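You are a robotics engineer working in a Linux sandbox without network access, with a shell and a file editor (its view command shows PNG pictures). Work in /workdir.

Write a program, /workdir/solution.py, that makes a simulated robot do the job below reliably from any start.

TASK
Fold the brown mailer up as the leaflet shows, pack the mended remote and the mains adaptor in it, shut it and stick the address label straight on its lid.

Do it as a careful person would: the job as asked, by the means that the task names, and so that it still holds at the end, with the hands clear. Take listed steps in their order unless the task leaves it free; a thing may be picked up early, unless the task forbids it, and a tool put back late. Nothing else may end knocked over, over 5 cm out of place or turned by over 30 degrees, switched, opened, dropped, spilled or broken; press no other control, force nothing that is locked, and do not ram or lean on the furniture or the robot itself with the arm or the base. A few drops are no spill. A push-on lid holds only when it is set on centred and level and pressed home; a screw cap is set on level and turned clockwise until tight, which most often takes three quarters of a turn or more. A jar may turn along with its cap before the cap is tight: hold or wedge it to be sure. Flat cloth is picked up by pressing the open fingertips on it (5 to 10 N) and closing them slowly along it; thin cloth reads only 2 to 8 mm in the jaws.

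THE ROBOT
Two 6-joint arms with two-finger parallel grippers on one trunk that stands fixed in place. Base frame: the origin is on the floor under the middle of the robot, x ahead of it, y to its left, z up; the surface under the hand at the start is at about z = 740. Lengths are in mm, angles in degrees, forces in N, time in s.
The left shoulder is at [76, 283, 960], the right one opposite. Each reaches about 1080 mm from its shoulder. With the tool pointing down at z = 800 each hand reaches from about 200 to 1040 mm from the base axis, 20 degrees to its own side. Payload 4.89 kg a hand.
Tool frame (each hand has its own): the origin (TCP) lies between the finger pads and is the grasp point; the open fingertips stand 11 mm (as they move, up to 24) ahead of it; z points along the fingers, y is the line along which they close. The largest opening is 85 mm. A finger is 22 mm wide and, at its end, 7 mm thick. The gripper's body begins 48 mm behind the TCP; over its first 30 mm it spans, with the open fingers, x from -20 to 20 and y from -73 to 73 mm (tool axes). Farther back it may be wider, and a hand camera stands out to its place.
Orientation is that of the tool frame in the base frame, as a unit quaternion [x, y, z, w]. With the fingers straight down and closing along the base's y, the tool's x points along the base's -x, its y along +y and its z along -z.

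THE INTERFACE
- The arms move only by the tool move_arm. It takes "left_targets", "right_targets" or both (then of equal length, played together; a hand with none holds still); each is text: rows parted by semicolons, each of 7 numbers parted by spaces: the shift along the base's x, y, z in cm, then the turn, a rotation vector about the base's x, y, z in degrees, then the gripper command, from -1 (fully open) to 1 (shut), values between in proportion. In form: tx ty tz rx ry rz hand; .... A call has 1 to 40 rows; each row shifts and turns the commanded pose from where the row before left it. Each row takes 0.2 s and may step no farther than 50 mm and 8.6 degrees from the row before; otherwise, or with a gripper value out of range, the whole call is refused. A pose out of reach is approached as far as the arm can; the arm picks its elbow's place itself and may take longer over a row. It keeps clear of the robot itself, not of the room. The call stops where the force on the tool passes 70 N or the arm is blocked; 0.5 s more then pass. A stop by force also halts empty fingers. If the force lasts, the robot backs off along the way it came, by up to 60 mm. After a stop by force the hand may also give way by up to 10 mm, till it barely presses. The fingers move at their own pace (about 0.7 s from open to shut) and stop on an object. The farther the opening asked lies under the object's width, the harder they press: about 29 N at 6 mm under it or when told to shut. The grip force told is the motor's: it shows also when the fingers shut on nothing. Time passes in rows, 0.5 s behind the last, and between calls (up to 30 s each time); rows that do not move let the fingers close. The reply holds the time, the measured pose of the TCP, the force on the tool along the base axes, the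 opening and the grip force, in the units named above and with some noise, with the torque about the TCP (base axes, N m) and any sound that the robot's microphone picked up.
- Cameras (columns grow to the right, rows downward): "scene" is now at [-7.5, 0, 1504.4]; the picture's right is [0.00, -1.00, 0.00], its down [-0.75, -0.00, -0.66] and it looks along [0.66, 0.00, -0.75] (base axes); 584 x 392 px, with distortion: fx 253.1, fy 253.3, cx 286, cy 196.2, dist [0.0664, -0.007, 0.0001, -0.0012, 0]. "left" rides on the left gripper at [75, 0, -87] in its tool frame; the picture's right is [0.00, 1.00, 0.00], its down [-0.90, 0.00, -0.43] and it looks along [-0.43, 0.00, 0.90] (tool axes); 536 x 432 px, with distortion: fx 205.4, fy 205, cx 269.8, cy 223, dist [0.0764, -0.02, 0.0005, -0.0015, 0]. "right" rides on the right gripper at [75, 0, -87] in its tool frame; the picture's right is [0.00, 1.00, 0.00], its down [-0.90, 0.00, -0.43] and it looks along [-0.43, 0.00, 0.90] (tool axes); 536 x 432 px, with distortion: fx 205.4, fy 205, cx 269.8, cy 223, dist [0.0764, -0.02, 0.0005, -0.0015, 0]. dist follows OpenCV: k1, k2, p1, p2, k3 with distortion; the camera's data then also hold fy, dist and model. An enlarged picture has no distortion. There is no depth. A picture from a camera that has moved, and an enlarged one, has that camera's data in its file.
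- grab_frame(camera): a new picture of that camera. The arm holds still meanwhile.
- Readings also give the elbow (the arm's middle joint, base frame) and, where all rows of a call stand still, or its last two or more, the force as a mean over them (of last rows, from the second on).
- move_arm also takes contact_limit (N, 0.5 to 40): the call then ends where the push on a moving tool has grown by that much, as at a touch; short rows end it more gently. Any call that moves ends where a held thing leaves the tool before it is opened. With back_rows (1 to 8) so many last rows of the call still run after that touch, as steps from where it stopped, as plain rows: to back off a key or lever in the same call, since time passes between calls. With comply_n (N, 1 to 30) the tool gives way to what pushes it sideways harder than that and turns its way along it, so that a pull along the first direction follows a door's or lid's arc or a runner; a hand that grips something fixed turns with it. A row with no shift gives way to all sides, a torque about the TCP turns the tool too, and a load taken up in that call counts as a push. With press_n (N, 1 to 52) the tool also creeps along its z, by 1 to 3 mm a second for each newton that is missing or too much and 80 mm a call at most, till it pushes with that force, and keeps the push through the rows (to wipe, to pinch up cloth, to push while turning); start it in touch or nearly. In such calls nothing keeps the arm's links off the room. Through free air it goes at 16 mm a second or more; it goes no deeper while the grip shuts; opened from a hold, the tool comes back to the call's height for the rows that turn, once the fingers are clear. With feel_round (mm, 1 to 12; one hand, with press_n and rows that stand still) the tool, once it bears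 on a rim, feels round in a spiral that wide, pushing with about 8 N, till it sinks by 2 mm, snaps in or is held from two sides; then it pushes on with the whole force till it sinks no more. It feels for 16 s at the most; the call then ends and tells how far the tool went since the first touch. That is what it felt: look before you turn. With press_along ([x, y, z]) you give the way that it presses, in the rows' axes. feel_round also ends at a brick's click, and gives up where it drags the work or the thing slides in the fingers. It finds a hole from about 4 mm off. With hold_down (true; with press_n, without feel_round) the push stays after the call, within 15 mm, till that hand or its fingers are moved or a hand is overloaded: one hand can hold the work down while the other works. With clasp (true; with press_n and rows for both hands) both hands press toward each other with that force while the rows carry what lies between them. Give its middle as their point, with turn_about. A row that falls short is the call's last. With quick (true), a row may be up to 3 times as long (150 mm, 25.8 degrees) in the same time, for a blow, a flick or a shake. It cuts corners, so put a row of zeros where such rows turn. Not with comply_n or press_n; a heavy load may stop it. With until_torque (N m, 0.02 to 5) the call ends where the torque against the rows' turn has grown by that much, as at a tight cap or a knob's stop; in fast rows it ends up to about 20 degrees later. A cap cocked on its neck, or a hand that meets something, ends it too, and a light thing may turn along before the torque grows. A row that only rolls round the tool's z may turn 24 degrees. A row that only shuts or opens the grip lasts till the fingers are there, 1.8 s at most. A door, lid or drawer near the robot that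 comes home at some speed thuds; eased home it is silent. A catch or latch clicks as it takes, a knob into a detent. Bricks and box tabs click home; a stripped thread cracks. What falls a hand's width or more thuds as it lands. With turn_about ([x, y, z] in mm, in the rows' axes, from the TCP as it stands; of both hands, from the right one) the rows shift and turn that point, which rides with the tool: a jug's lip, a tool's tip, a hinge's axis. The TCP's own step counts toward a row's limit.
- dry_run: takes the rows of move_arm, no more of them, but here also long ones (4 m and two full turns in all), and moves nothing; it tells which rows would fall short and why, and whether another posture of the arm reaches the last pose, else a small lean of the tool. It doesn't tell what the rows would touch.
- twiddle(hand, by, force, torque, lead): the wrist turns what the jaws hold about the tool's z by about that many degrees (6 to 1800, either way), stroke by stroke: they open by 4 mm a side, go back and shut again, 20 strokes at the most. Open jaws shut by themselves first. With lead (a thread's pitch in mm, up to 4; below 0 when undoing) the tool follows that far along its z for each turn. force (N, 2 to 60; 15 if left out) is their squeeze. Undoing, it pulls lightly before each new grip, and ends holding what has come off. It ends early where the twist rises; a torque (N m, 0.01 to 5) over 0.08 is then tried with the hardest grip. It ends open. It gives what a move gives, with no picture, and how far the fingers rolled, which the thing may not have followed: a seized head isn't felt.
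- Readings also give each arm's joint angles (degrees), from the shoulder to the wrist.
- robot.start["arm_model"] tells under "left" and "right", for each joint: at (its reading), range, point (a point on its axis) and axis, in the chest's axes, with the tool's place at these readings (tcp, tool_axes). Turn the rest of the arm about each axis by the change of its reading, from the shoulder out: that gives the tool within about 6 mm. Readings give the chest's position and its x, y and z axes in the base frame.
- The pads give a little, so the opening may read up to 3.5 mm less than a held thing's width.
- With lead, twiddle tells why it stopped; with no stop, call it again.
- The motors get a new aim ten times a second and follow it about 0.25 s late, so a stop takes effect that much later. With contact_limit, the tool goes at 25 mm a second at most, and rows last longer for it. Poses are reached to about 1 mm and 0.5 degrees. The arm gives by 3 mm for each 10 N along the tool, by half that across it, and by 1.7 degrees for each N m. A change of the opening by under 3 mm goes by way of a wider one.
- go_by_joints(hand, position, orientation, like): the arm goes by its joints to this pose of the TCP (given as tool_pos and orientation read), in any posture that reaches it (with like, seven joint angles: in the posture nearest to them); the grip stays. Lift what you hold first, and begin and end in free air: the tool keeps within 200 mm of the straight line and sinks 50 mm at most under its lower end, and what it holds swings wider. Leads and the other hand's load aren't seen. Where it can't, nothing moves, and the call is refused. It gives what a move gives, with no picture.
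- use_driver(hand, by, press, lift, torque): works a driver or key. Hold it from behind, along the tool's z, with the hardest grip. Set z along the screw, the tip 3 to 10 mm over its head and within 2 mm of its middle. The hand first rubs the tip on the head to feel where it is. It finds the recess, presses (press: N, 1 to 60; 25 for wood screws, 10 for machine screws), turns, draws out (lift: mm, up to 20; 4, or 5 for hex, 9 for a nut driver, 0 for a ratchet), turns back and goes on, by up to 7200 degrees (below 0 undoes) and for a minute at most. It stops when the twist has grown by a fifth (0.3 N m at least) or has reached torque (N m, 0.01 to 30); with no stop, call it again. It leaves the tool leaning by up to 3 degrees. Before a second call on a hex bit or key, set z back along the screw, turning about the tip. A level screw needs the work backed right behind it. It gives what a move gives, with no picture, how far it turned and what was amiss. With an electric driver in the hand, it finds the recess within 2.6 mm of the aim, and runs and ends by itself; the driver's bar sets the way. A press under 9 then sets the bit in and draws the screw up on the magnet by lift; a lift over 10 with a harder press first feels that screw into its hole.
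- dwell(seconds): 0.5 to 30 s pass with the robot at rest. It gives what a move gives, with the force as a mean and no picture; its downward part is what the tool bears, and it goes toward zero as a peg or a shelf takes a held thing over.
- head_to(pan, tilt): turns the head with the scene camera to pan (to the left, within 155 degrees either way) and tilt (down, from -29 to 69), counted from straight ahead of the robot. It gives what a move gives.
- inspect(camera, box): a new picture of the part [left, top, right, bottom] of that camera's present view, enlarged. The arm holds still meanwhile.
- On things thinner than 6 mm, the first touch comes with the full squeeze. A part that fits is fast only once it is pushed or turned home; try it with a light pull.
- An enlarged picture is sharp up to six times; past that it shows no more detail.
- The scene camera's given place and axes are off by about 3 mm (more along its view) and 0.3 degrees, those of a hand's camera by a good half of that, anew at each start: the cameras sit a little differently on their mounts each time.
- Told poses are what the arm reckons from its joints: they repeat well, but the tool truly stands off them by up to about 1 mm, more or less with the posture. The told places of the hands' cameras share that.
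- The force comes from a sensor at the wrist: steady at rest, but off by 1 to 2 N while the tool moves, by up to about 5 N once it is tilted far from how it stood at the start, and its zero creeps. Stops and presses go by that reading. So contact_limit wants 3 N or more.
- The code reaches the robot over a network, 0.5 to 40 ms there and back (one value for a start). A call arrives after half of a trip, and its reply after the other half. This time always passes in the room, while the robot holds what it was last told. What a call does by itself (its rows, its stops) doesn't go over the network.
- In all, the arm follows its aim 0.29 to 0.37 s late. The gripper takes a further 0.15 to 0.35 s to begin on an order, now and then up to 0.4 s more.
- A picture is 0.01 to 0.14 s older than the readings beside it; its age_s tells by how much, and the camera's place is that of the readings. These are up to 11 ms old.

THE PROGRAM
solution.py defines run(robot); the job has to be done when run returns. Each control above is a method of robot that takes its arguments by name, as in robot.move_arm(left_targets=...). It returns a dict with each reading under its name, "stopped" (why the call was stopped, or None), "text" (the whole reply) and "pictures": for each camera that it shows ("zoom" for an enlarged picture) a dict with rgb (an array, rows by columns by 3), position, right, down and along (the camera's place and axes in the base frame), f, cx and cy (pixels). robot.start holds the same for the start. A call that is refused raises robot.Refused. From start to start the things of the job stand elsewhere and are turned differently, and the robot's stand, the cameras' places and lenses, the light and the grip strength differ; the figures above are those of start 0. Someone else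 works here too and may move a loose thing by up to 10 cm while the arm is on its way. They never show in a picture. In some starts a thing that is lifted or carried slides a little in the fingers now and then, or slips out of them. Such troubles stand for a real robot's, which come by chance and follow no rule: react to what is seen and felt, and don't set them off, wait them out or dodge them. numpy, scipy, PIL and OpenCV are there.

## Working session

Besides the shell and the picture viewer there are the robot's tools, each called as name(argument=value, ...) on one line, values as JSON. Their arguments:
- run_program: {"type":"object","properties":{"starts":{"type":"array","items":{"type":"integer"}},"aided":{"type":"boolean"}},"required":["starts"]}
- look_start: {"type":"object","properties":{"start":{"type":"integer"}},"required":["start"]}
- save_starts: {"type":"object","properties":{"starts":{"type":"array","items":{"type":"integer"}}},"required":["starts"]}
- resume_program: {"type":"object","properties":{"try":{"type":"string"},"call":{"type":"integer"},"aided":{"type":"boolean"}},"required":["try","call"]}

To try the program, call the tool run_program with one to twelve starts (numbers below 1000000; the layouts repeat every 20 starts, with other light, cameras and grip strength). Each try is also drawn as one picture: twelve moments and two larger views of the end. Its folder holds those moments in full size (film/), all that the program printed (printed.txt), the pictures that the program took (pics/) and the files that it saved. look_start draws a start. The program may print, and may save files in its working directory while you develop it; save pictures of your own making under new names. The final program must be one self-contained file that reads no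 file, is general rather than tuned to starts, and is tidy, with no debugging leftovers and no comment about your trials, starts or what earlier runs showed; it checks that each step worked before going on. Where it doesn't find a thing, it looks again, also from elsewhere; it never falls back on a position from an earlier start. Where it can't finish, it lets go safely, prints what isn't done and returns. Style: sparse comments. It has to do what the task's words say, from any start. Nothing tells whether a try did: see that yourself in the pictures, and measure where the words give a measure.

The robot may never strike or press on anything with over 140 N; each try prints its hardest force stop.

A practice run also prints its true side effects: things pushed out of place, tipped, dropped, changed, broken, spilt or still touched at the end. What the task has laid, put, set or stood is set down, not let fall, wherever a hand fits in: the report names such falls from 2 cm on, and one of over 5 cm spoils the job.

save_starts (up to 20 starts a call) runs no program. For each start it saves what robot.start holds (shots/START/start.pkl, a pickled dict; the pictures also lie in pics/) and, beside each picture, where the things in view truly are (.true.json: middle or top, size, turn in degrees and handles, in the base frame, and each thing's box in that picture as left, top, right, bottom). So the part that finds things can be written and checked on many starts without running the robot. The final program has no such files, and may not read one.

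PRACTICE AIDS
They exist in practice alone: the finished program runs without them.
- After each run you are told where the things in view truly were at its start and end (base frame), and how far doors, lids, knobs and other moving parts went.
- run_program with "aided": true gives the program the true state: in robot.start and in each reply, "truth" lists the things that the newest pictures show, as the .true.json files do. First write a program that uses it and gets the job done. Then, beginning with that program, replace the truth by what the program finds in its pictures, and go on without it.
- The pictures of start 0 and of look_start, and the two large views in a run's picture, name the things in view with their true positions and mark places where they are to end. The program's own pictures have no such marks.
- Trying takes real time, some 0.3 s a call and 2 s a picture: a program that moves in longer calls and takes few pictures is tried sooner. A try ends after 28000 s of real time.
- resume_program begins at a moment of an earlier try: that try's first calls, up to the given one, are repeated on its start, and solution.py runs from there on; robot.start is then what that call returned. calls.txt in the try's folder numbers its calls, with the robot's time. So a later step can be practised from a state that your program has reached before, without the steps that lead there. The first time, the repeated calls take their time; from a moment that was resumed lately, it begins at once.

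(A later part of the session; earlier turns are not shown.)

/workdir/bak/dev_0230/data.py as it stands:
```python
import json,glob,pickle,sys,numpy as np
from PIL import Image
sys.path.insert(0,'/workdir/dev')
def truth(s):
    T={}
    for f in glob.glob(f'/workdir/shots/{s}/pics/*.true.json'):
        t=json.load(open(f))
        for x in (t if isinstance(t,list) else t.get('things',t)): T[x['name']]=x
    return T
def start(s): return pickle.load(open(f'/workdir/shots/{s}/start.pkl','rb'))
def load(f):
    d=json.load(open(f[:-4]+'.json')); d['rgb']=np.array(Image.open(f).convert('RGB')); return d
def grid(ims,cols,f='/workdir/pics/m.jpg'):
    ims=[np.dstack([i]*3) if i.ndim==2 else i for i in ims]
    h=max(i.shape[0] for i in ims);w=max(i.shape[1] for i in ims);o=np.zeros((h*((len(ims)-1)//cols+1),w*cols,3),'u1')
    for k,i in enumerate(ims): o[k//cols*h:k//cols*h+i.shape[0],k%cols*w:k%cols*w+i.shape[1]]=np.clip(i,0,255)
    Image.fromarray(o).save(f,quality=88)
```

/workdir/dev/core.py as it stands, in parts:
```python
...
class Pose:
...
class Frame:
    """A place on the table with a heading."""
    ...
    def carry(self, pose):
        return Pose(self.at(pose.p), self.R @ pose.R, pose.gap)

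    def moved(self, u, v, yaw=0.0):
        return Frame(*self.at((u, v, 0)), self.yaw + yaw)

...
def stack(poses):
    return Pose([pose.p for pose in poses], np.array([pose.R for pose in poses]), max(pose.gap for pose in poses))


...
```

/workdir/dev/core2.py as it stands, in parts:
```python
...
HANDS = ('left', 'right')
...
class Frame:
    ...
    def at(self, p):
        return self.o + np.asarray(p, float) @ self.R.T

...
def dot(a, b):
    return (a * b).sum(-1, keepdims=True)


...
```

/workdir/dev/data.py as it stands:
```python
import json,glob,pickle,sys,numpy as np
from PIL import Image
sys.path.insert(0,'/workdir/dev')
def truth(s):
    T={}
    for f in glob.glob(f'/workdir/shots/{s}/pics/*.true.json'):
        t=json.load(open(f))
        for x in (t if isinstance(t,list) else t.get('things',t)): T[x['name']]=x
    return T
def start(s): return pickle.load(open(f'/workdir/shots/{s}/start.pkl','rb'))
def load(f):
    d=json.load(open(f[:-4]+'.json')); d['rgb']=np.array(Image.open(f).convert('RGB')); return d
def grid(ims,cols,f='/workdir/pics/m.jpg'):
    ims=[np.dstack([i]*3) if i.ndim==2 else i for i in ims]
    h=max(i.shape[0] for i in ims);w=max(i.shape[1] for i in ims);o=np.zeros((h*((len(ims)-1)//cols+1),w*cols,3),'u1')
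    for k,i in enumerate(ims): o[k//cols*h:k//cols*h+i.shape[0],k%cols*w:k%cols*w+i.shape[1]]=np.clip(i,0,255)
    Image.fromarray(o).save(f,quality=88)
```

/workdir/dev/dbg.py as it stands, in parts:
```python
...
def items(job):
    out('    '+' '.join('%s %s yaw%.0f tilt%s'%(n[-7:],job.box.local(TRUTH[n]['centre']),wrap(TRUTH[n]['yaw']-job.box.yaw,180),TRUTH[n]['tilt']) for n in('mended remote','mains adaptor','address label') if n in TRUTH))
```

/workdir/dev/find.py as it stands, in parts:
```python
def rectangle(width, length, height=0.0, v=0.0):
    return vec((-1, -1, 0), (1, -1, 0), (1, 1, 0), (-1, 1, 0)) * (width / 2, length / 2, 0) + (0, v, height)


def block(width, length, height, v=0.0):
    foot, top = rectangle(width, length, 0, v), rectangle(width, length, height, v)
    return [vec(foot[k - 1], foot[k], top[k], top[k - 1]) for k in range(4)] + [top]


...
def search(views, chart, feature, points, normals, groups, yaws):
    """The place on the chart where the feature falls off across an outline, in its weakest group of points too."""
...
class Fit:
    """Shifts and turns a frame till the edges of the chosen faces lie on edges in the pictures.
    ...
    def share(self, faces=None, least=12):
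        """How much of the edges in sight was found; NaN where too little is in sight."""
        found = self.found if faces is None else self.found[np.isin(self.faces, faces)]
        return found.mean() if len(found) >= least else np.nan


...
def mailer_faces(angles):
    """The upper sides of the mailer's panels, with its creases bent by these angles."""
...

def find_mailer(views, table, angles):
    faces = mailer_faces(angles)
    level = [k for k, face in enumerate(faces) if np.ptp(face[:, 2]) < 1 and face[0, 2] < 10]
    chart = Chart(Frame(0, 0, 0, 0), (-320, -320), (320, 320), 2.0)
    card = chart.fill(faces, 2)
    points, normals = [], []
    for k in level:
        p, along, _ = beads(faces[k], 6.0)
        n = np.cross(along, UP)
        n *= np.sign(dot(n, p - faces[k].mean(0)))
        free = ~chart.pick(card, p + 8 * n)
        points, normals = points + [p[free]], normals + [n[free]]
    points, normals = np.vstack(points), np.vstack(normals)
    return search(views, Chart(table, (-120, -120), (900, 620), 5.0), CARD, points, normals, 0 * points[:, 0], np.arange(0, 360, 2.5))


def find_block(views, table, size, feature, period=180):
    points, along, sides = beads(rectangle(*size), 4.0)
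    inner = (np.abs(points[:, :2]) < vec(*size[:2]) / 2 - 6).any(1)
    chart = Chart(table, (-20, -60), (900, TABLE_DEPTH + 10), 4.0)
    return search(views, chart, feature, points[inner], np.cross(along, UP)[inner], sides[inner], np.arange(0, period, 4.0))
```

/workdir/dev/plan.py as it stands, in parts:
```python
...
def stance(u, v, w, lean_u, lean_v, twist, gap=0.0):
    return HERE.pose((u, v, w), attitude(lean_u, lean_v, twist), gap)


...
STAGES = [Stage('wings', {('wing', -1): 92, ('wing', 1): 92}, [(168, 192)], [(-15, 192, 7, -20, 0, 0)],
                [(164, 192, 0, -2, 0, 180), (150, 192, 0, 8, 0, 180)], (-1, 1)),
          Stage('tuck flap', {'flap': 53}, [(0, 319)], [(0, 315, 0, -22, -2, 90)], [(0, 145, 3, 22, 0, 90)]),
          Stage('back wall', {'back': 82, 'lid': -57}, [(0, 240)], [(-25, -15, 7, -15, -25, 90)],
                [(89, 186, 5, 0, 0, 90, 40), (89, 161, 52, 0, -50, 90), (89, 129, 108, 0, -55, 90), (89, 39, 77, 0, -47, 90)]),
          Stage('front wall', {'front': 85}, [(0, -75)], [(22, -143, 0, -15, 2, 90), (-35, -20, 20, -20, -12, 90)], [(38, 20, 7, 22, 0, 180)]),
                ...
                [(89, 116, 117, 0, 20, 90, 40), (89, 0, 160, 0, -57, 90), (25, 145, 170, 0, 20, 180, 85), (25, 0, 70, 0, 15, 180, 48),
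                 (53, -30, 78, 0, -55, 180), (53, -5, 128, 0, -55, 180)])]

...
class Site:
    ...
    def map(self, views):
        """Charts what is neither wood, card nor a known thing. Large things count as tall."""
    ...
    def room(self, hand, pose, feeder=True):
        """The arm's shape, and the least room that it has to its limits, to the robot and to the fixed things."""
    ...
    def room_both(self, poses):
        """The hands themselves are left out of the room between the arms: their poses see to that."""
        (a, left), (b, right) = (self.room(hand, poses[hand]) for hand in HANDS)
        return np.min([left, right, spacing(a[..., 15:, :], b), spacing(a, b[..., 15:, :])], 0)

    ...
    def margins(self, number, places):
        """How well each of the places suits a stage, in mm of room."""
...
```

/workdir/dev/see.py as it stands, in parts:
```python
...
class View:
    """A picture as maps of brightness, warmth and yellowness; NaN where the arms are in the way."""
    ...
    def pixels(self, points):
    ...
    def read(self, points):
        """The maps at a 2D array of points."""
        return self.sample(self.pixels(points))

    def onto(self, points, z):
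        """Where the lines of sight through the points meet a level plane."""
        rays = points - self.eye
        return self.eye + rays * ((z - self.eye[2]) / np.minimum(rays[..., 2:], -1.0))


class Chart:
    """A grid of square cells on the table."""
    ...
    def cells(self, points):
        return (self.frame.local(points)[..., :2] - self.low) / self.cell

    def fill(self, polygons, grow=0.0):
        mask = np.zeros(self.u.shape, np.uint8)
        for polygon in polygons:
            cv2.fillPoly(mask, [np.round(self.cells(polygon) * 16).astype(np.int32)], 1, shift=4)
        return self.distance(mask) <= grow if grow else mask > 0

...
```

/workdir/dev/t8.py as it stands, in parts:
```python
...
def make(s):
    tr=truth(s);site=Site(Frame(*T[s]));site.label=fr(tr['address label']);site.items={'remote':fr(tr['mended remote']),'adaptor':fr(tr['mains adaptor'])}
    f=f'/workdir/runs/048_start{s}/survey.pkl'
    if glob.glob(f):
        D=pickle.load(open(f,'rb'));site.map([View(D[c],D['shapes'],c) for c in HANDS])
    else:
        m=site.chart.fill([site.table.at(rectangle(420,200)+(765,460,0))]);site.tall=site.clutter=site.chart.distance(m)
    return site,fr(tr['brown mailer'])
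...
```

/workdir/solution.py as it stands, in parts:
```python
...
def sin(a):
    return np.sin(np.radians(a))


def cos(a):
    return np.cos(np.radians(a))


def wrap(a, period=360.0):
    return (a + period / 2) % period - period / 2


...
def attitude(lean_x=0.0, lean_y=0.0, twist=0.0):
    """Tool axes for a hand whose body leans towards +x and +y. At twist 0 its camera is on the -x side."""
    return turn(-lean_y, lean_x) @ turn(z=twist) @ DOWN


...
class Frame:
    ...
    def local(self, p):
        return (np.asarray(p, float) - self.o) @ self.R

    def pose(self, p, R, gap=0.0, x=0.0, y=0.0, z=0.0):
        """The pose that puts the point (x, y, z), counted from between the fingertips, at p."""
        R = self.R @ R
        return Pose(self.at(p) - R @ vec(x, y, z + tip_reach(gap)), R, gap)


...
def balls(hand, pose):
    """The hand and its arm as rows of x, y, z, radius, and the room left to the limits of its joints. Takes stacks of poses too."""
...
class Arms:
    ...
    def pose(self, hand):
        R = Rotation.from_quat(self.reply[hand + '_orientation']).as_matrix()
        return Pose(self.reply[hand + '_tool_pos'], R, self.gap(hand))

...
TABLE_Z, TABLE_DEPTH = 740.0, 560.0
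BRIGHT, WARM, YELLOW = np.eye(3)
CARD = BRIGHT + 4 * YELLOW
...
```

View /workdir/start0/pics/000_scene.png

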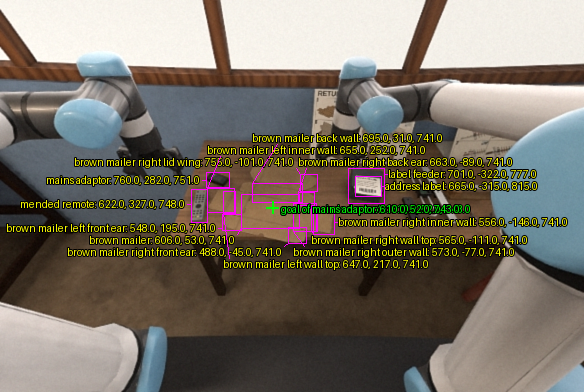

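```bash
cd /workdir/dev; cat > t9.py <<'E'
from t8 import *
for s in (1,11,19,2,5,3):
    site,box=make(s);L=site.label;print(s,'label',L.o,round(L.yaw),'tbl',site.table.local(L.o),round(wrap(L.yaw-site.table.yaw)),'dist',round(np.linalg.norm((L.o-SHOULDER['right'])[:2])))
    for u,tw in ((33,180),(-33,0),(-33,180),(33,0)):
        P=lambda r,t,up=0:L.pose((u,-15.3-r*cos(t),75.2+r*sin(t)+up),attitude(0,t-90,tw),22)
        S=stack([P(60,35),P(20,35),P(20,60),P(20,75),P(20,90),P(20,90,60),P(20,75,60),P(20,60,60)])
        print('  ',u,tw,site.room('right',S,False)[1],balls('right',S)[1])
E
python3 t9.py; cat ../runs/045_start0/log.txt | tail -30 | cut -c1-220; grep -n "peel\|def run" -A14 ../runs/045_start0/solution.py 2>/dev/null | tail -40
```

```text
1 label [869. -36. 740.] -62 tbl [697. 245.   0.] -17 dist 896
   33 180 [116.  93. 128. 100.  27.  14.  92. 128.] [214. 215. 169. 103.  27.  14.  92. 162.]
   -33 0 [115.  92. 108.  80.  30.  17.  80. 108.] [220. 220. 173. 107.  30.  17.  95. 165.]
   -33 180 [115.  92. 108.  80.  30.  17.  80. 108.] [220. 220. 173. 107.  30.  17.  95. 165.]
   33 0 [116.  93. 128. 100.  27.  14.  92. 128.] [214. 215. 169. 103.  27.  14.  92. 162.]
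11 label [ 953. -178.  740.] -77 tbl [659. 274.   0.] -30 dist 925
   33 180 [115.  91. 142.  77.   0. -12.  66. 135.] [221. 205. 142.  77.   0. -12.  66. 135.]
   -33 0 [114.  91. 120.  74.  -2. -15.  63. 120.] [224. 201. 139.  74.  -2. -15.  63. 132.]
   -33 180 [114.  91. 120.  74.  -2. -15.  63. 120.] [224. 201. 139.  74.  -2. -15.  63. 132.]
   33 0 [115.  91. 142.  77.   0. -12.  66. 135.] [221. 205. 142.  77.   0. -12.  66. 135.]
19 label [ 940. -190.  740.] -37 tbl [703. 246.   0.] 8 dist 910
   33 180 [126. 111.  99.  49.  -9. -22.  37.  91.] [126. 131.  99.  49.  -9. -22.  37.  91.]
   -33 0 [132. 111. 144.  93.  32.  19.  81. 137.] [132. 137. 146.  93.  32.  19.  81. 137.]
   -33 180 [132. 111. 129.  93.  32.  19.  81. 129.] [132. 137. 129.  93.  32.  19.  81. 129.]
   33 0 [127. 111.  99.  49.  -9. -22.  37.  91.] [127. 131.  99.  49.  -9. -22.  37.  91.]
2 label [ 838. -332.  740.] -32 tbl [741. 174.   0.] 14 dist 783
   33 180 [11. 29. 43. 56. 74. 74. 56. 43.] [11. 29. 43. 56. 74. 74. 56. 43.]
   -33 0 [100. 102. 144. 155. 140. 140. 168. 189.] [100. 102. 189. 209. 161. 145. 194. 189.]
   -33 180 [15. 36. 50. 65. 83. 83. 65. 50.] [15. 36. 50. 65. 83. 83. 65. 50.]
   33 0 [ 99. 101. 144. 152. 109.  95. 140. 181.] [ 99. 101. 188. 153. 109.  95. 140. 181.]
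5 label [ 874. -186.  740.] -24 tbl [747. 195.   0.] 20 dist 847
   33 180 [40. 56. 58. 68. 46. 33. 68. 58.] [40. 56. 58. 68. 46. 33. 68. 58.]
   -33 0 [104. 107. 144. 147.  97.  83. 133. 179.] [104. 107. 190. 147.  97.  83. 133. 179.]
   -33 180 [46. 64. 66. 77. 93. 83. 77. 66.] [46. 64. 66. 77. 93. 83. 77. 66.]
   33 0 [103. 106. 133.  93.  46.  33.  80. 123.] [103. 106. 133.  93.  46.  33.  80. 123.]
3 label [ 394. -762.  740.] -55 tbl [714. 208.   0.] 35 dist 478
   33 180 [50. 46. 78. 37.  1.  1. 37. 78.] [150. 144.  78.  37.   1.   1.  37.  78.]
   -33 0 [ 24.  26.  91. 122. 150. 169. 145. 118.] [161. 154. 194. 216. 225. 225. 216. 194.]
   -33 180 [28. 26. 94. 48.  6.  6. 48. 94.] [161. 154.  94.  48.   6.   6.  48.  94.]
   33 0 [ 50.  46. 126. 144. 132. 132. 154. 149.] [150. 144. 192. 216. 225. 225. 216. 192.]
r30 tip[ 33.7 -15.  105. ] F[ 0.2 -0.3 -0.5] g0.5 label [-0.6  2.9 96. ] yaw -101 tilt 17 z[815.0, 857.0] feeder [ 0.  36.7 37. ] tilt 0
r36 tip[ 32.9 -14.1 111. ] F[ 0.2  1.  -0.7] g0.5 label [-1.7  3.7 99. ] yaw -102 tilt 22 z[815.0, 863.0] feeder [ 0.  36.7 37. ] tilt 0
r44 tip[ 33.1 -14.9 119.1] F[ 0.6  0.2 -0.3] g0.5 label [ -1.6   2.8 103. ] yaw -102 tilt 30 z[815.0, 871.0] feeder [ 0.  36.7 37. ] tilt 0
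r55 tip[ 32.9 -15.  130.6] F[ 0.5 -0.1 -0.6] g0.5 label [ -1.4   1.8 109. ] yaw -102 tilt 41 z[815.0, 882.0] feeder [ 0.  36.7 37. ] tilt 0
r70 tip[ 33.4 -14.8 145.5] F[-0.   0.1 -0.8] g0.5 label [ -1.8  -1.4 116. ] yaw -102 tilt 62 z[815.0, 897.0] feeder [ 0.  36.7 37. ] tilt 0
r90 tip[ 33.1 -14.8 165.8] F[-0.5  0.5 -0.6] g0.5 label [ -0.1 -15.3 131. ] yaw -101 tilt 90 z[823.0, 918.0] feeder [ 0.  36.7 37. ] tilt 0
r120 tip[ 32.9 -14.6 195.1] F[-0.2  0.5  0.2] g0.5 label [ -0.3 -14.3 160. ] yaw -101 tilt 90 z[853.0, 947.0] feeder [ 0.  36.7 37. ] tilt 0
t60 tip[ 33.5 -34.4 195.2] F[ 1.9  0.4 -1.9] g0.5 label [  0.3 -22.4 162. ] yaw -98 tilt 67 z[859.0, 946.0] feeder [ 0.  36.7 37. ] tilt 0
t30 tip[ 33.1 -35.1 196. ] F[ 3.3  0.2 -1.3] g0.5 label [  0.3 -12.2 171. ] yaw -98 tilt 44 z[876.0, 946.0] feeder [ 0.  36.7 37. ] tilt 0
t15 tip[ 32.9 -35.1 195.6] F[ 5.4  0.6 -0.2] g0.5 label [  0.4  -7.1 177. ] yaw -98 tilt 33 z[888.0, 945.0] feeder [ 0.  36.7 37. ] tilt 0
635:def run(robot):
636-    job=Job(Spy(robot));a=job.arms
637-    a.aim['left'].gap=0;a.aim['right'].gap=0
638-    L=Frame(665,-315,740,-101);job.box=L
639-    def P(u,r,tilt,gap): return L.pose((u,-15.3-r*cos(tilt),75.2+r*sin(tilt)),attitude(0,tilt-90,180),gap)
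640-    def lab(tag):
641-        t=TRUTH['address label'];f=TRUTH['label feeder'];out('%s tip%s F%s g%.1f label %s yaw %d tilt %d z%s feeder %s tilt %d'%(tag,L.local(a.tip('right')),a.force('right')@L.R,a.gap('right'),L.local(t['centre']),t['yaw'],t['tilt'],t['foot_top_z'],L.local(f['centre']),f['tilt']))
642-    a.move({'left':L.pose((-170,-60,110),attitude(-60,-15,90))})
643-    for r in (30,36,44,55,70,90,120):
644-        a.move({'right':[P(33,r,90,0)]},3);lab('r%s'%r)
645-        if r in(44,70,120): zoomcam(job,'left',(10,0,50+r*.7),70)
646-    zoomcam(job,'right',(10,0,150),70)
647-    for t in (60,30,15):
648-        a.move({'right':L.pose((33,-35,195),attitude(0,t-90,180))},10);lab('t%s'%t);zoomcam(job,'left',(10,0,170),70)
649-    zoomcam(job,'right',(10,0,185),70)
```

```bash
cd /workdir/dev; cp plan.py /tmp/plan_old.py; python3 - <<'E'
s=open('plan.py').read()
s=s.replace("(53, -30, 78, 0, -55, 180), (53, -5, 128, 0, -55, 180)","(-13, -30, 78, 0, -55, 0), (-13, -5, 128, 0, -55, 0)")
open('plan.py','w').write(s)
E
cat > t10.py <<'E'
from t8 import *
places=None
for s in map(int,sys.argv[1:]):
    site,box=make(s)
    places=[site.table.moved(*p) for p in itertools.product(range(140, 480, 20), range(80, 400, 15), range(-60, 61, 10))]
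    M=np.array([site.margins(k,places) for k in range(6)])
    origins, turns = np.array([place.o for place in places]), np.array([place.R for place in places])
    def m1(h,p): return site.room(h,Pose(origins+turns@p.p,turns@p.R,p.gap))[1]
    lid=np.min([site.room_both({h: Pose(origins + turns @ p.p, turns @ p.R, p.gap) for h,p in pair.items()}) for pair in STAGES[6].pairs[:4]],0)
    base=np.minimum(M.min(0),lid);b45=np.minimum(M[4:].min(0),lid)
    o='%d all %d 4+ %d |'%(s,base.max(),b45.max())
    for u,tw in ((33,180),(-33,0),(33,0),(-33,180)):
        lay=np.minimum(m1('right',stance(20+u,-30,78,0,-55,tw)),m1('right',stance(20+u,-5,128,0,-55,tw)))
        o+=' %d/%d'%(np.minimum(base,lay).max(),np.minimum(b45,lay).max())
    print(o,flush=True)
E
python3 t10.py 0 1 2 3 4 5 6 7 8 9 > /tmp/a & python3 t10.py 10 11 12 13 14 15 16 17 18 19 > /tmp/b; wait; cat /tmp/a /tmp/b
```

```text
0 all 14 4+ 27 | 14/27 14/27 14/27 14/27
1 all -9 4+ -9 | -9/-9 -9/-9 -9/-9 -9/-9
2 all 10 4+ 27 | 10/27 10/27 10/27 10/27
3 all -15 4+ -2 | -16/-11 -16/-10 -16/-11 -16/-10
4 all 17 4+ 27 | 17/27 17/27 17/27 17/27
5 all 13 4+ 13 | 13/13 11/11 13/13 11/11
6 all 15 4+ 27 | 15/27 15/27 15/27 15/27
7 all 12 4+ 13 | 12/12 11/11 12/12 11/11
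8 all 16 4+ 27 | 16/27 16/27 16/27 16/27
9 all -15 4+ -2 | -20/-12 -20/-10 -20/-12 -20/-10
10 all 21 4+ 27 | 21/27 21/27 21/27 21/27
11 all 11 4+ 11 | 11/11 11/11 11/11 11/11
12 all -15 4+ -7 | -19/-10 -19/-10 -19/-10 -19/-10
13 all -13 4+ 15 | -14/1 -14/15 -14/1 -14/15
14 all 16 4+ 22 | 16/22 15/20 16/22 15/20
15 all 24 4+ 27 | 24/27 24/27 24/27 24/27
16 all 10 4+ 10 | 10/10 10/10 10/10 10/10
17 all -18 4+ -18 | -18/-18 -18/-18 -18/-18 -18/-18
18 all 11 4+ 11 | 11/11 11/11 11/11 11/11
19 all 11 4+ 11 | 11/11 11/11 11/11 11/11
```

```bash
cd /workdir/dev; python3 t8.py a 0 1 2 3 4 5 6 7 8 9 > /tmp/a & python3 t8.py b 10 11 12 13 14 15 16 17 18 19 > /tmp/b; wait; cat /tmp/a /tmp/b | sed 's/  */ /g; s/\. / /g; s/\.\]/]/g'; python3 - <<'E'
from data import *
ims=pickle.load(open('/tmp/imsa.pkl','rb'))+pickle.load(open('/tmp/imsb.pkl','rb'))
import cv2
grid([cv2.resize(i,None,fx=.7,fy=.7,interpolation=cv2.INTER_AREA) for i in ims],4)
E
```

```text
0 [0: [360 80] 0 m[15 15 15 15 15 15 15] way40] adaptor:3399 11.0s
1 [0: [300 140] -30 m[27 28 28 28 26 27] way0] [6: [300 155] -60 m[30] way134] remote:950 adaptor:934 10.3s
2 [0: [320 110] -10 m[26 26 26 26 26] way0] [5: [400 140] -20 m[27 38] way77] remote:191 adaptor:567 14.4s
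3 [0: [280 155] 0 m[63 36] way49] [2: [140 275] 0 m[26 40 23] way29] [5: [280 275] 0 m[27] way119] [6: [260 290] -50 m[35] way96] remote:296 adaptor:355 9.3s
4 [0: [360 80] 0 m[15 15 15 15 15 15 15] way16] remote:1851 adaptor:4202 9.0s
5 [0: [320 125] -20 m[25 25 25 25 25 25] way43] [6: [320 170] -60 m[45] way114] remote:591 8.8s
6 [0: [360 110] -10 m[ 8 26 26 26 26 14 26] way19] remote:1070 10.6s
7 [0: [320 125] -20 m[25 25 25 25 22 25] way74] [6: [320 170] -60 m[45] way141] remote:1520 12.5s
8 [0: [380 110] -10 m[20 26 26 26 16 14 26] way0] 10.1s
9 [0: [360 200] 20 m[35 44] way5] [2: [140 275] 0 m[26 40 23] way29] [5: [280 320] -10 m[27] way65] [6: [280 320] -50 m[36] way59] remote:805 adaptor:663 7.5s
10 [0: [320 125] -10 m[22 41 33 41 27 23 23] way64] remote:880 adaptor:2069 12.9s
11 [0: [260 125] -10 m[32 30 38 41 27 21] way25] [6: [260 170] -60 m[43] way141] remote:887 10.3s
12 [0: [360 155] 40 m[35 35] way4] [2: [200 275] 0 m[21 61 15] way29] [5: [280 305] 0 m[27] way89] [6: [220 260] -60 m[36] way87] remote:844 adaptor:787 9.5s
13 [0: [200 200] 10 m[16 13 27 53 13] way35] [5: [240 275] -30 m[15 23] way105] remote:324 adaptor:522 11.7s
14 [0: [360 110] -10 m[20 26 26 26 26 26 11] way49] adaptor:2770 10.3s
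15 [0: [360 125] -10 m[41 38 25 41 24 18 18] way15] remote:1201 11.3s
16 [0: [280 140] -20 m[26 22 40 40 27 26] way54] [6: [280 170] -60 m[40] way140] remote:1001 adaptor:1507 12.2s
17 [0: [260 125] -20 m[25 25 25 25 25 25] way8] [6: [140 155] -60 m[26] way159] remote:541 8.5s
18 [0: [280 125] -20 m[25 25 25 25 25 25] way39] [6: [280 170] -60 m[45] way148] remote:497 adaptor:1517 11.7s
19 [0: [300 125] -10 m[41 27 36 41 27 27] way30] [6: [260 185] -60 m[36] way179] remote:799 adaptor:1254 13.0s
```

View /workdir/pics/m.jpg

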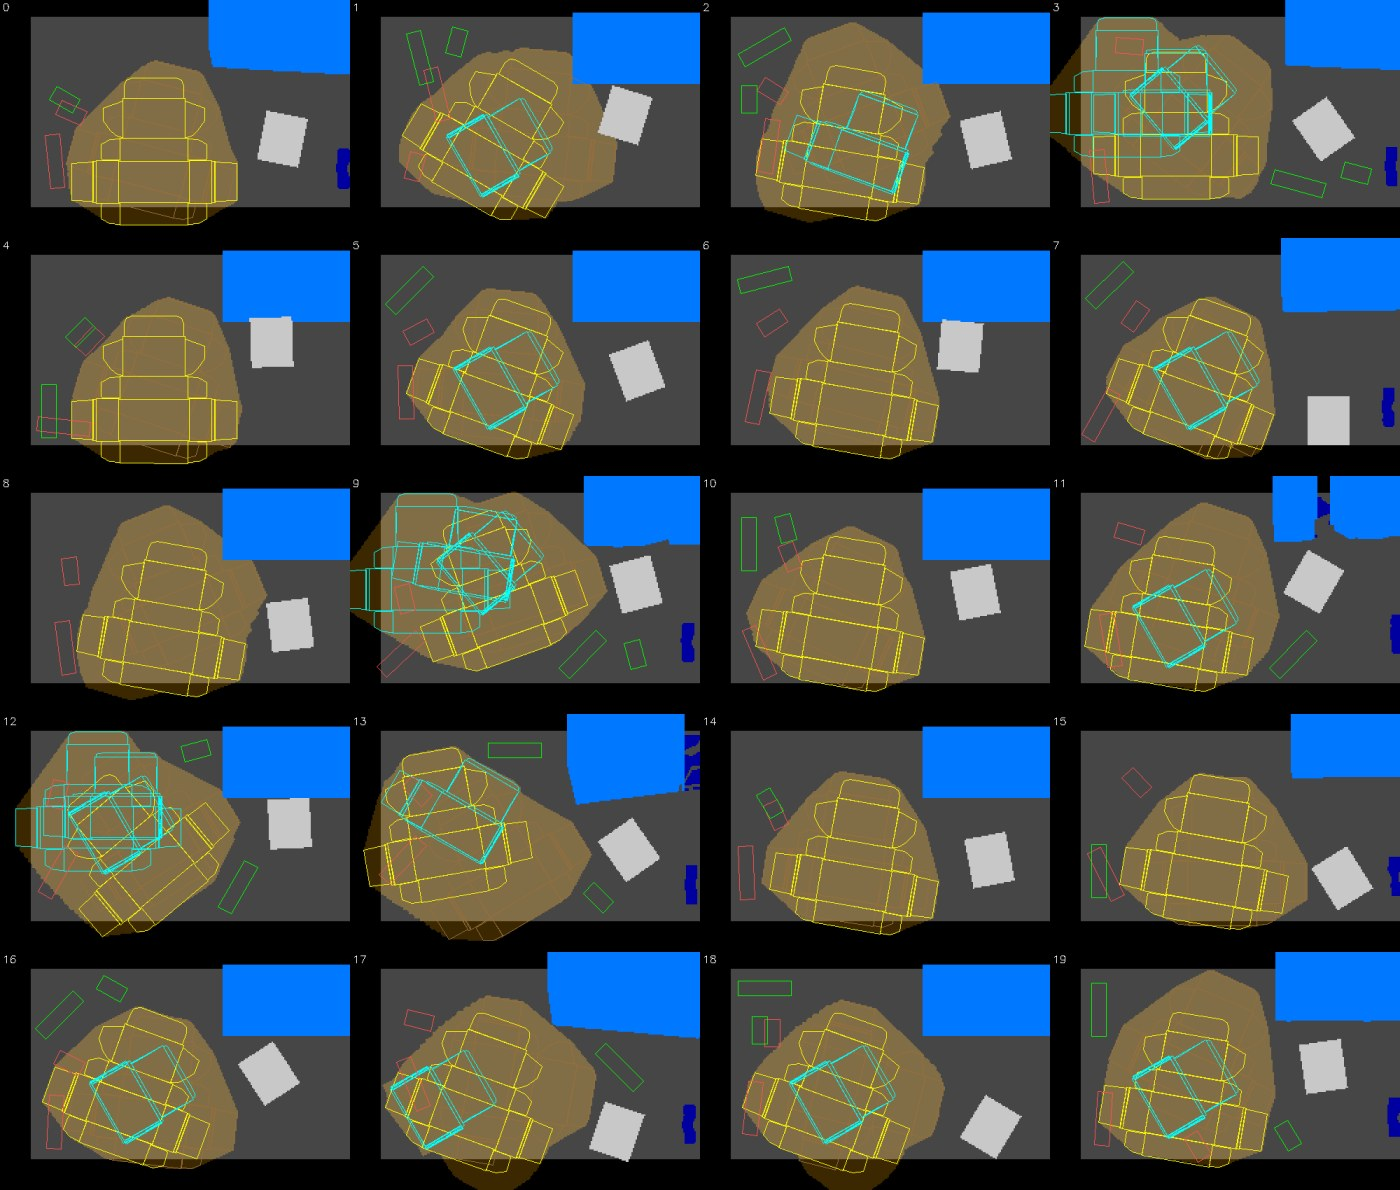

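```bash
cd /workdir/dev; cat > t10.py <<'E'
from t8 import *
P={1:(300,140,-30),5:(320,125,-20),11:(260,125,-10),16:(280,140,-20),17:(260,125,-20),19:(300,125,-10),3:(280,275,0),9:(280,320,-10),12:(280,305,0),2:(320,110,-10)}
for s,p in P.items():
    site,box=make(s);g=site.table.moved(*p)
    print(s,g.o,round(g.yaw),[ '%d/%d/%d/%d'%(site.room('left',g.carry(q['left']))[1],site.room('right',g.carry(q['right']))[1],balls('right',g.carry(q['right']))[1],site.room_both({h:g.carry(x) for h,x in q.items()})) for q in STAGES[6].pairs])
    if s==2: print([ '%d/%d/%d/%d'%(site.room('left',g.carry(q['left']))[1],site.room('right',g.carry(q['right']))[1],balls('left',g.carry(q['left']))[1],site.room_both({h:g.carry(x) for h,x in q.items()})) for q in STAGES[5].pairs])
E
python3 t10.py
```

```text
1 [514. 171. 740.] -75 ['127/19/19/19', '127/82/197/82', '127/-39/-39/-39', '127/122/122/122', '127/32/179/32', '127/56/182/56']
5 [520.  64. 740.] -64 ['127/52/52/52', '127/108/218/108', '127/4/4/4', '127/127/184/114', '127/44/198/44', '127/67/217/67']
11 [572.  12. 740.] -57 ['127/24/24/24', '127/132/214/127', '127/-12/-12/-12', '127/127/172/99', '127/82/181/82', '127/123/222/106']
16 [506. 105. 740.] -65 ['127/39/39/39', '127/96/222/96', '127/-10/-10/-10', '127/127/165/118', '127/33/209/33', '127/55/211/55']
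17 [594.  81. 740.] -65 ['127/-16/-16/-16', '127/132/224/127', '127/-61/-61/-61', '127/117/117/113', '127/83/219/83', '127/132/220/97']
19 [571.  13. 740.] -56 ['127/22/22/22', '127/132/211/127', '127/-13/-13/-13', '127/127/171/97', '127/82/181/82', '127/125/222/107']
3 [ 461. -328.  740.] -90 ['127/10/224/10', '127/-75/-75/-75', '127/-14/224/-14', '127/127/224/95', '127/-84/-84/-84', '127/-23/-23/-23']
9 [ 506. -336.  740.] -100 ['127/-15/224/-15', '127/-15/-15/-15', '127/-51/207/-51', '127/111/224/109', '127/0/40/0', '127/25/47/25']
12 [ 483. -272.  740.] -90 ['127/-19/224/-19', '127/-23/-23/-23', '127/-44/211/-44', '127/118/224/107', '127/-27/30/-27', '127/-1/37/-1']
2 [498. -77. 740.] -56 ['127/101/130/101', '127/101/122/101', '127/95/95/95', '127/127/224/90', '127/24/107/24', '127/46/125/46']
['-5/64/-5/-5', '94/64/224/64', '98/64/223/55', '98/64/192/64', '63/64/177/63', '78/64/139/64', '-24/64/30/-24', '37/64/149/37', '27/64/144/27']
```

```bash
cd /workdir/dev; cat t5.py t7.py; python3 - <<'E'
from data import *
tr=truth(0)
for n in ('mended remote','mains adaptor','address label','label feeder'): print({k:v for k,v in tr[n].items()})
D=pickle.load(open('/workdir/runs/048_start0/survey.pkl','rb'));print(D['left'].keys())
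E
cat ../runs/040_start0/log.txt | sed 's/  */ /g; s/\[ /[/g; s/ \]/]/g' | grep -v "^ M\|travel\|^ o" | cut -c1-170 | sed -n '1,200p' | grep -n "PACKED\|FOLDED\|grasp\|down\|open\|out \|remote\|lid\|pinch\|end" | tail -50
```

```text
from data import *
exec(open('/workdir/dev/core.py').read());exec(open('/workdir/dev/see.py').read())
ims=[]
for s in (3,17):
    D=pickle.load(open(f'/workdir/runs/048_start{s}/survey.pkl','rb'))
    for c in ('left','right','scene'):
        v=View(D[c],D['shapes']);im=D[c]['rgb'].copy();m=np.isnan(v.maps[...,0]);im[m,1]=im[m,1]//2+90;ims.append(im)
grid(ims,3)
from data import *
for n in ('core','see','find'): exec(open('/workdir/dev/%s.py'%n).read())
ims=[]
for s,c in ((0,'left'),(7,'left'),(15,'left'),(19,'left'),(19,'right'),(11,'right')):
    D=pickle.load(open(f'/workdir/runs/048_start{s}/survey.pkl','rb'));tr={t['name']:t for t in D['truth']}
    t=tr['mains adaptor'];f=Frame(*t['centre'][:2],740,t['yaw']);v=View(D[c],D['shapes'])
    q=v.pixels(f.at((0,0,12))).astype(int);K=5;o=q-32
    M=np.array([[K,0,-o[0]*K],[0,K,-o[1]*K]],float)
    im=cv2.warpAffine((255*(D[c]['rgb']/255)**.6).astype('u1'),M,(320,320),flags=cv2.INTER_CUBIC)
    for face in block(44,84,23): cv2.polylines(im,[((v.pixels(f.at(face))-o)*K).astype(np.int32)],True,(0,255,0))
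    ims.append(im)
grid(ims,6)
{'name': 'mended remote', 'centre': [622.0, 327.0, 748.0], 'size': [42.0, 152.0, 16.0], 'yaw': -84.0, 'tilt': 0, 'foot_top_z': [740.0, 756.0], 'box': [248, 196, 278, 268]}
{'name': 'mains adaptor', 'centre': [760.0, 282.0, 751.0], 'size': [44.0, 84.0, 23.0], 'yaw': -24.0, 'tilt': 0, 'foot_top_z': [740.0, 763.0], 'box': [222, 274, 265, 305]}
{'name': 'address label', 'centre': [665.0, -315.0, 815.0], 'size': [92.0, 92.0, 0.0], 'yaw': -101.0, 'tilt': 0, 'foot_top_z': [814.0, 816.0]}
{'name': 'label feeder', 'centre': [701.0, -322.0, 777.0], 'size': [120.0, 118.0, 75.0], 'yaw': -101.0, 'tilt': 0, 'foot_top_z': [740.0, 815.0]}
dict_keys(['position', 'right', 'down', 'along', 'f', 'cx', 'cy', 'fy', 'dist', 'model', 'age_s', 'rgb'])
26:pinch #76 t145 l[-25.5 -14.4 7.] F[-1 -1 33] r[88.9 186. 5.3] F[-2 2 0] g3.2 box[0.8 1.2]+0/0 RLidw=90
117:FOLDED #239 t514 l[-300.1 0.8 199.6] F[1 1 0] r[300.4 0.5 200.2] F[0 1 0] box[0.3 0.]-1/0 LfE=90
118:grasp #243 t521 l[-284.2 -30.8 5.3] F[0 0 0] g42.1 box[0. 0.]+0/0 
119:down #248 t532 l[0.9 26.1 14.4] F[-1 1 1] g42.1 box[0. 0.]+0/0 
120:open #249 t534 l[0.9 25.6 15.9] F[-1 1 0] g51.3 box[-0.2 1.]+0/0 
121:out #250 t536 l[0.2 -0.7 96.5] F[-2 0 0] g51.3 box[-0.2 1.]+0/0 
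122: remote [1.2 25.9 11.] yaw-90 tilt0 adaptor [-271.8 114.8 11.] yaw79 tilt0 s label [331.3 156.5 75.] yaw2 tilt0
123:grasp #254 t547 l[-272. 115.3 11.7] F[-1 0 1] g43.9 box[-0.2 1.]+0/0 
124:down #259 t560 l[0.2 -17.9 20.8] F[1 0 1] g43.9 box[-0.2 1.]+0/0 
125:open #260 t561 l[0.2 -17.8 22.3] F[0 0 0] g53.1 box[-0.2 1.]+0/0 
126:out #261 t563 l[-0. -12.1 107.5] F[0 0 0] g53.1 box[-0.2 1.]+0/0 
127: remote [1.2 25.9 11.] yaw-90 tilt0 adaptor [0.2 -18.4 14.] yaw-90 tilt0 s label [331.3 156.5 75.] yaw2 tilt0
128:PACKED #265 t568 l[-299.7 0.3 200.4] F[0 1 0] r[299.6 5.7 200.1] F[-1 1 0] box[-0.2 1.]+0/0 
130:pinch #274 t580 r[89. 115.7 114.3] F[-1 0 0] g3.2 box[-0.1 -0.]+0/0 RLidw=90
131:lid60 #275 t583 r[89.1 78.1 136.8] F[1 1 -2] g3.2 box[1.1 -0.8]+0/0 Lid=-24
132:lid90 #276 t585 r[89.7 41.5 134.6] F[3 2 -2] g3.2 box[1.1 -0.8]+0/0 Lid=6
133:lid102 #277 t587 r[90. 27.5 127.8] F[6 1 -1] g2.8 box[1.1 -0.8]+0/0 Lid=18
135:lid(100, 98, 85, -15) #284 t601 r[25.2 9.2 173.4] F[0 2 0] g85.0 box[1.1 -0.8]+0/0 Lid=13
136:lid(125, 98, 85, -5) #285 t603 r[25.1 -31.9 151.2] F[0 2 0] g85.0 box[1.1 -0.8]+0/0 Lid=38
137:lid(145, 98, 85, 0) #286 t605 r[25.1 -56.8 124.] F[0 2 0] g85.0 box[1.1 -0.8]+0/0 Lid=57
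138:lid(145, 98, 50, 0) #287 t607 r[24.7 -39.7 124.1] F[0 -1 1] g49.9 box[1.1 -0.8]+0/0 Lid=53 T=60
139:lid(145, 85, 49, 0) #288 t609 r[24.8 -28.5 116.8] F[1 -3 3] g48.8 box[1.1 -0.8]+0/0 T=81
140:lid(145, 72, 48, 0) #289 t611 r[24.9 -17.8 108.9] F[2 -4 4] g49.2 box[0.9 0.2]+0/0 T=106
141:lid(152, 72, 48, 7) #290 t613 r[24.9 -21.7 99.2] F[0 -3 2] g49.2 box[0.9 0.2]+0/0 Lid=60
142:lid(160, 72, 48, 15) #291 t615 r[25.1 -25.6 86.9] F[1 -3 2] g49.2 box[0.9 0.2]+0/0 Lid=69
143:lid(162, 72, 48, -5) #292 t616 r[25.4 -25.5 93.6] F[0 -1 5] g49.2 box[0.6 1.2]+0/0 Lid=70 T=98
144:lid(170, 72, 48, -15) #293 t618 r[25.1 -27. 87.3] F[-1 0 4] g48.8 box[0.6 1.2]+0/0 Lid=80 T=95
145:lid(180, 72, 48, -15) #294 t620 r[25. -29.3 74.] F[-1 0 3] g48.3 box[0.6 1.2]+0/0 Lid=93 T=86
146:lid(184, 72, 48, -15) #295 t622 r[25. -27.7 71.7] F[3 3 8] g49.2 box[0.6 1.2]+0/0 
147:lid(187, 72, 48, -15) #296 t624 r[24.7 -26.6 68.3] F[1 4 8] g50.4 box[0.9 0.2]+0/0 Lid=91 T=88
150:end #300 t635 l[-107.6 -10.4 200.1] F[-1 1 0] r[25.4 -29. 198.5] F[0 1 0] g48.3 box[0.9 0.2]+0/0 
151:end #302 t639 l[-299.9 0.2 200.8] F[-1 0 0] r[300.2 -1. 170.] F[0 1 -1] box[0.9 0.2]+0/0 
152: remote [2.1 26.1 11.] yaw-90 tilt0 adaptor [1. -18.2 14.] yaw-89 tilt0 s label [331.4 155.5 75.] yaw2 tilt0
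```

```bash
cd /workdir/dev; python3 - <<'E'
s=open('find.py').read()
a=s.index('def find_mailer');b=s.index('def find_block')
s=s[:a]+'''def find_mailer(views, table, angles, last):
    """Looks for the mailer's outline as the first view would show it at its last place."""
    chart = Chart(HERE, (-400, -400), (400, 400), 2.0)
    card = chart.fill([last.local(views[0].onto(last.at(face), TABLE_Z)) for face in mailer_faces(angles)], 2)
    card = cv2.GaussianBlur(cv2.erode(np.float32(card), np.ones((3, 3))), (0, 0), 1.5)
    j, i = max(cv2.findContours(np.uint8(card > 0.5), cv2.RETR_EXTERNAL, cv2.CHAIN_APPROX_NONE)[0], key=len)[::3, 0].T[::-1]
    normals = -np.column_stack([*(slope[j, i] for slope in np.gradient(card)[::-1]), 0 * i])
    points = np.column_stack([chart.u[j, i], chart.v[j, i], 0 * i])
    yaws = last.yaw - table.yaw + np.arange(-45, 46, 2.5) if angles else np.arange(0, 360, 2.5)
    return search(views, Chart(table, (-120, -120), (900, 620), 5.0), CARD, points, normals / np.sqrt(dot(normals, normals)), 0 * i, yaws)


'''+s[b:]
open('find.py','w').write(s)
E
cat > t6.py <<'E'
from data import *
import time
for n in ('core','see','find','plan'): exec(open('/workdir/dev/%s.py'%n).read())
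np.set_printoptions(precision=1,suppress=True,linewidth=200)
def err(f,t,per=360): return '%s%+.1f'%(np.round(f.local(t['centre'])[:2],1),wrap(t['yaw']-f.yaw,per))
DARK = {'remote': -WARM, 'adaptor': -WARM - 0.4 * BRIGHT}
for s in (0,3,7,9,11,13,15,17,19):
    D=pickle.load(open(f'/workdir/runs/048_start{s}/survey.pkl','rb'));tr={t['name']:t for t in D['truth']};table=Frame(*D['table'])
    V=[View(D[c],D['shapes'],c) for c in ('left','right')];t0=time.time()
    sc,f=find_mailer(V,table,{},table.moved(300,200));F=mailer_faces({});g=Fit(V,f,F,list(range(len(F))),CARD,learn=True)
    o='%d mailer %.2f %s ok%.2f'%(s,sc,err(g.frame,tr['brown mailer']),g.share())
    for n,N in (('remote','mended remote'),('adaptor','mains adaptor')):
        w,l,h=ITEMS[n];sc,f=find_block(V,table,(w,l,h*.6),DARK[n]);g=Fit(V,f,block(w,l,h),range(5),DARK[n],(6,4,3))
        o+=' |%s %.2f %s ok%.2f'%(n[0],sc,err(g.frame,tr[N],180),g.share())
    sc,f=find_block(V,table,(92,92,75.2),BRIGHT,90)
    back=np.dstack(np.meshgrid(np.arange(-50,51,10.),np.arange(55,91,5.),[75.])).reshape(8,11,3)
    cold=[np.nanmean([v.read(f.moved(0,0,a).at(back))@WARM for v in V]) for a in (0,90,180,270)]
    f=f.moved(0,0,90*np.nanargmin(cold));g=Fit(V,f,[LABEL],[0],BRIGHT,(6,4,3))
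    print(o,'|l %.2f %s ok%.2f'%(sc,err(g.frame,tr['address label']),g.share()),np.array(cold)*10,flush=True)
E
python3 t6.py | sed 's/  */ /g; s/\[ /[/g; s/ \]/]/g'
```

```text
0 mailer 0.66 [-1.9 1.8]-0.0 ok0.99 |r 0.67 [-2. 1.9]+0.1 ok0.97 |a 0.44 [115.9 143.2]+37.4 ok0.32 |l 0.67 [-1.2 0.9]-0.2 ok1.00 [3.1 6. 5.3 0.1]
3 mailer 0.69 [0.3 1.6]-0.6 ok0.98 |r 0.59 [0.4 1.8]+0.0 ok0.97 |a 0.43 [201.4 282.6]+66.4 ok0.38 |l 0.52 [0.3 -1.3]+0.2 ok1.00 [-1.6 2. 4.7 3.8]
7 mailer 0.59 [-1.5 0.5]+0.2 ok0.98 |r 0.63 [2.1 0.3]+0.4 ok0.97 |a 0.53 [3.9 -0.4]+4.0 ok0.73 |l 0.23 [326.1 146.4]+117.3 ok0.43 [3. 4.2 2.3 2.3]
9 mailer 0.66 [0.4 1.]-0.3 ok0.97 |r 0.57 [0.9 0.6]+0.6 ok0.97 |a 0.47 [-0.6 2.1]-1.7 ok0.91 |l 0.57 [1.2 1.5]+0.4 ok0.99 [-0.2 2.3 5.5 5.5]
11 mailer 0.68 [-1.9 -0.6]-0.0 ok0.97 |r 0.59 [-2.7 0.1]+0.2 ok0.99 |a 0.45 [-0. 1.4]-25.7 ok0.37 |l 0.53 [-0.7 -0.4]-0.2 ok1.00 [2.5 5.4 4.3 0.]
13 mailer 0.49 [-1.9 4.1]-0.1 ok0.98 |r 0.58 [5.6 1.3]-0.1 ok0.99 |a 0.44 [-4.3 5.1]+20.4 ok0.44 |l 0.46 [-1.3 4.1]+0.2 ok1.00 [-0. 3.9 6.1 5.2]
15 mailer 0.70 [-2.2 0.6]+0.1 ok0.99 |r 0.66 [-2.7 2.]-0.1 ok0.98 |a 0.44 [274.4 133.6]-8.2 ok0.35 |l 0.59 [-0.4 0.9]-0.1 ok1.00 [-1.3 2.7 4.3 2.4]
17 mailer 0.69 [-0.4 -1.4]-0.2 ok0.98 |r 0.62 [-0.6 2.3]-0.1 ok0.99 |a 0.52 [-0.4 3.1]-10.8 ok0.67 |l 0.45 [0.4 0.9]+0.2 ok1.00 [2.7 5.6 5.2 -0.3]
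19 mailer 0.70 [-2.7 0.1]-0.3 ok0.98 |r 0.63 [2.8 0.]+0.5 ok0.99 |a 0.51 [-2.1 2.3]+2.1 ok0.90 |l 0.61 [-2.3 1.]+0.0 ok1.00 [-1.2 1.7 5.1 4.4]
```

```bash
cd /workdir/dev; cat > t7.py <<'E'
from data import *
for n in ('core','see','find','plan'): exec(open('/workdir/dev/%s.py'%n).read())
ims=[]
for s in (0,3,11,13,15,17):
    D=pickle.load(open(f'/workdir/runs/048_start{s}/survey.pkl','rb'));tr={t['name']:t for t in D['truth']}
    t=tr['mains adaptor'];f=Frame(*t['centre'][:2],740,t['yaw']);row=[]
    for c in HANDS:
        v=View(D[c],D['shapes']);ch=Chart(f,(-80,-80),(80,80),.8);m=v.read(ch.points(14))
        px=v.pixels(ch.points(14)).astype('f4');im=cv2.remap((255*(D[c]['rgb']/255)**.6).astype('u1'),px,None,1)
        cv2.polylines(im,[ch.cells(f.at(rectangle(44,84))).astype('i4')],True,(0,255,0))
        row+=[im,np.nan_to_num(128+(m@WARM-.4)*200),np.nan_to_num(128+(m@BRIGHT-4)*90)]
    ims+=row
grid(ims,6)
E
python3 t7.py
```

```text
(no output)
```

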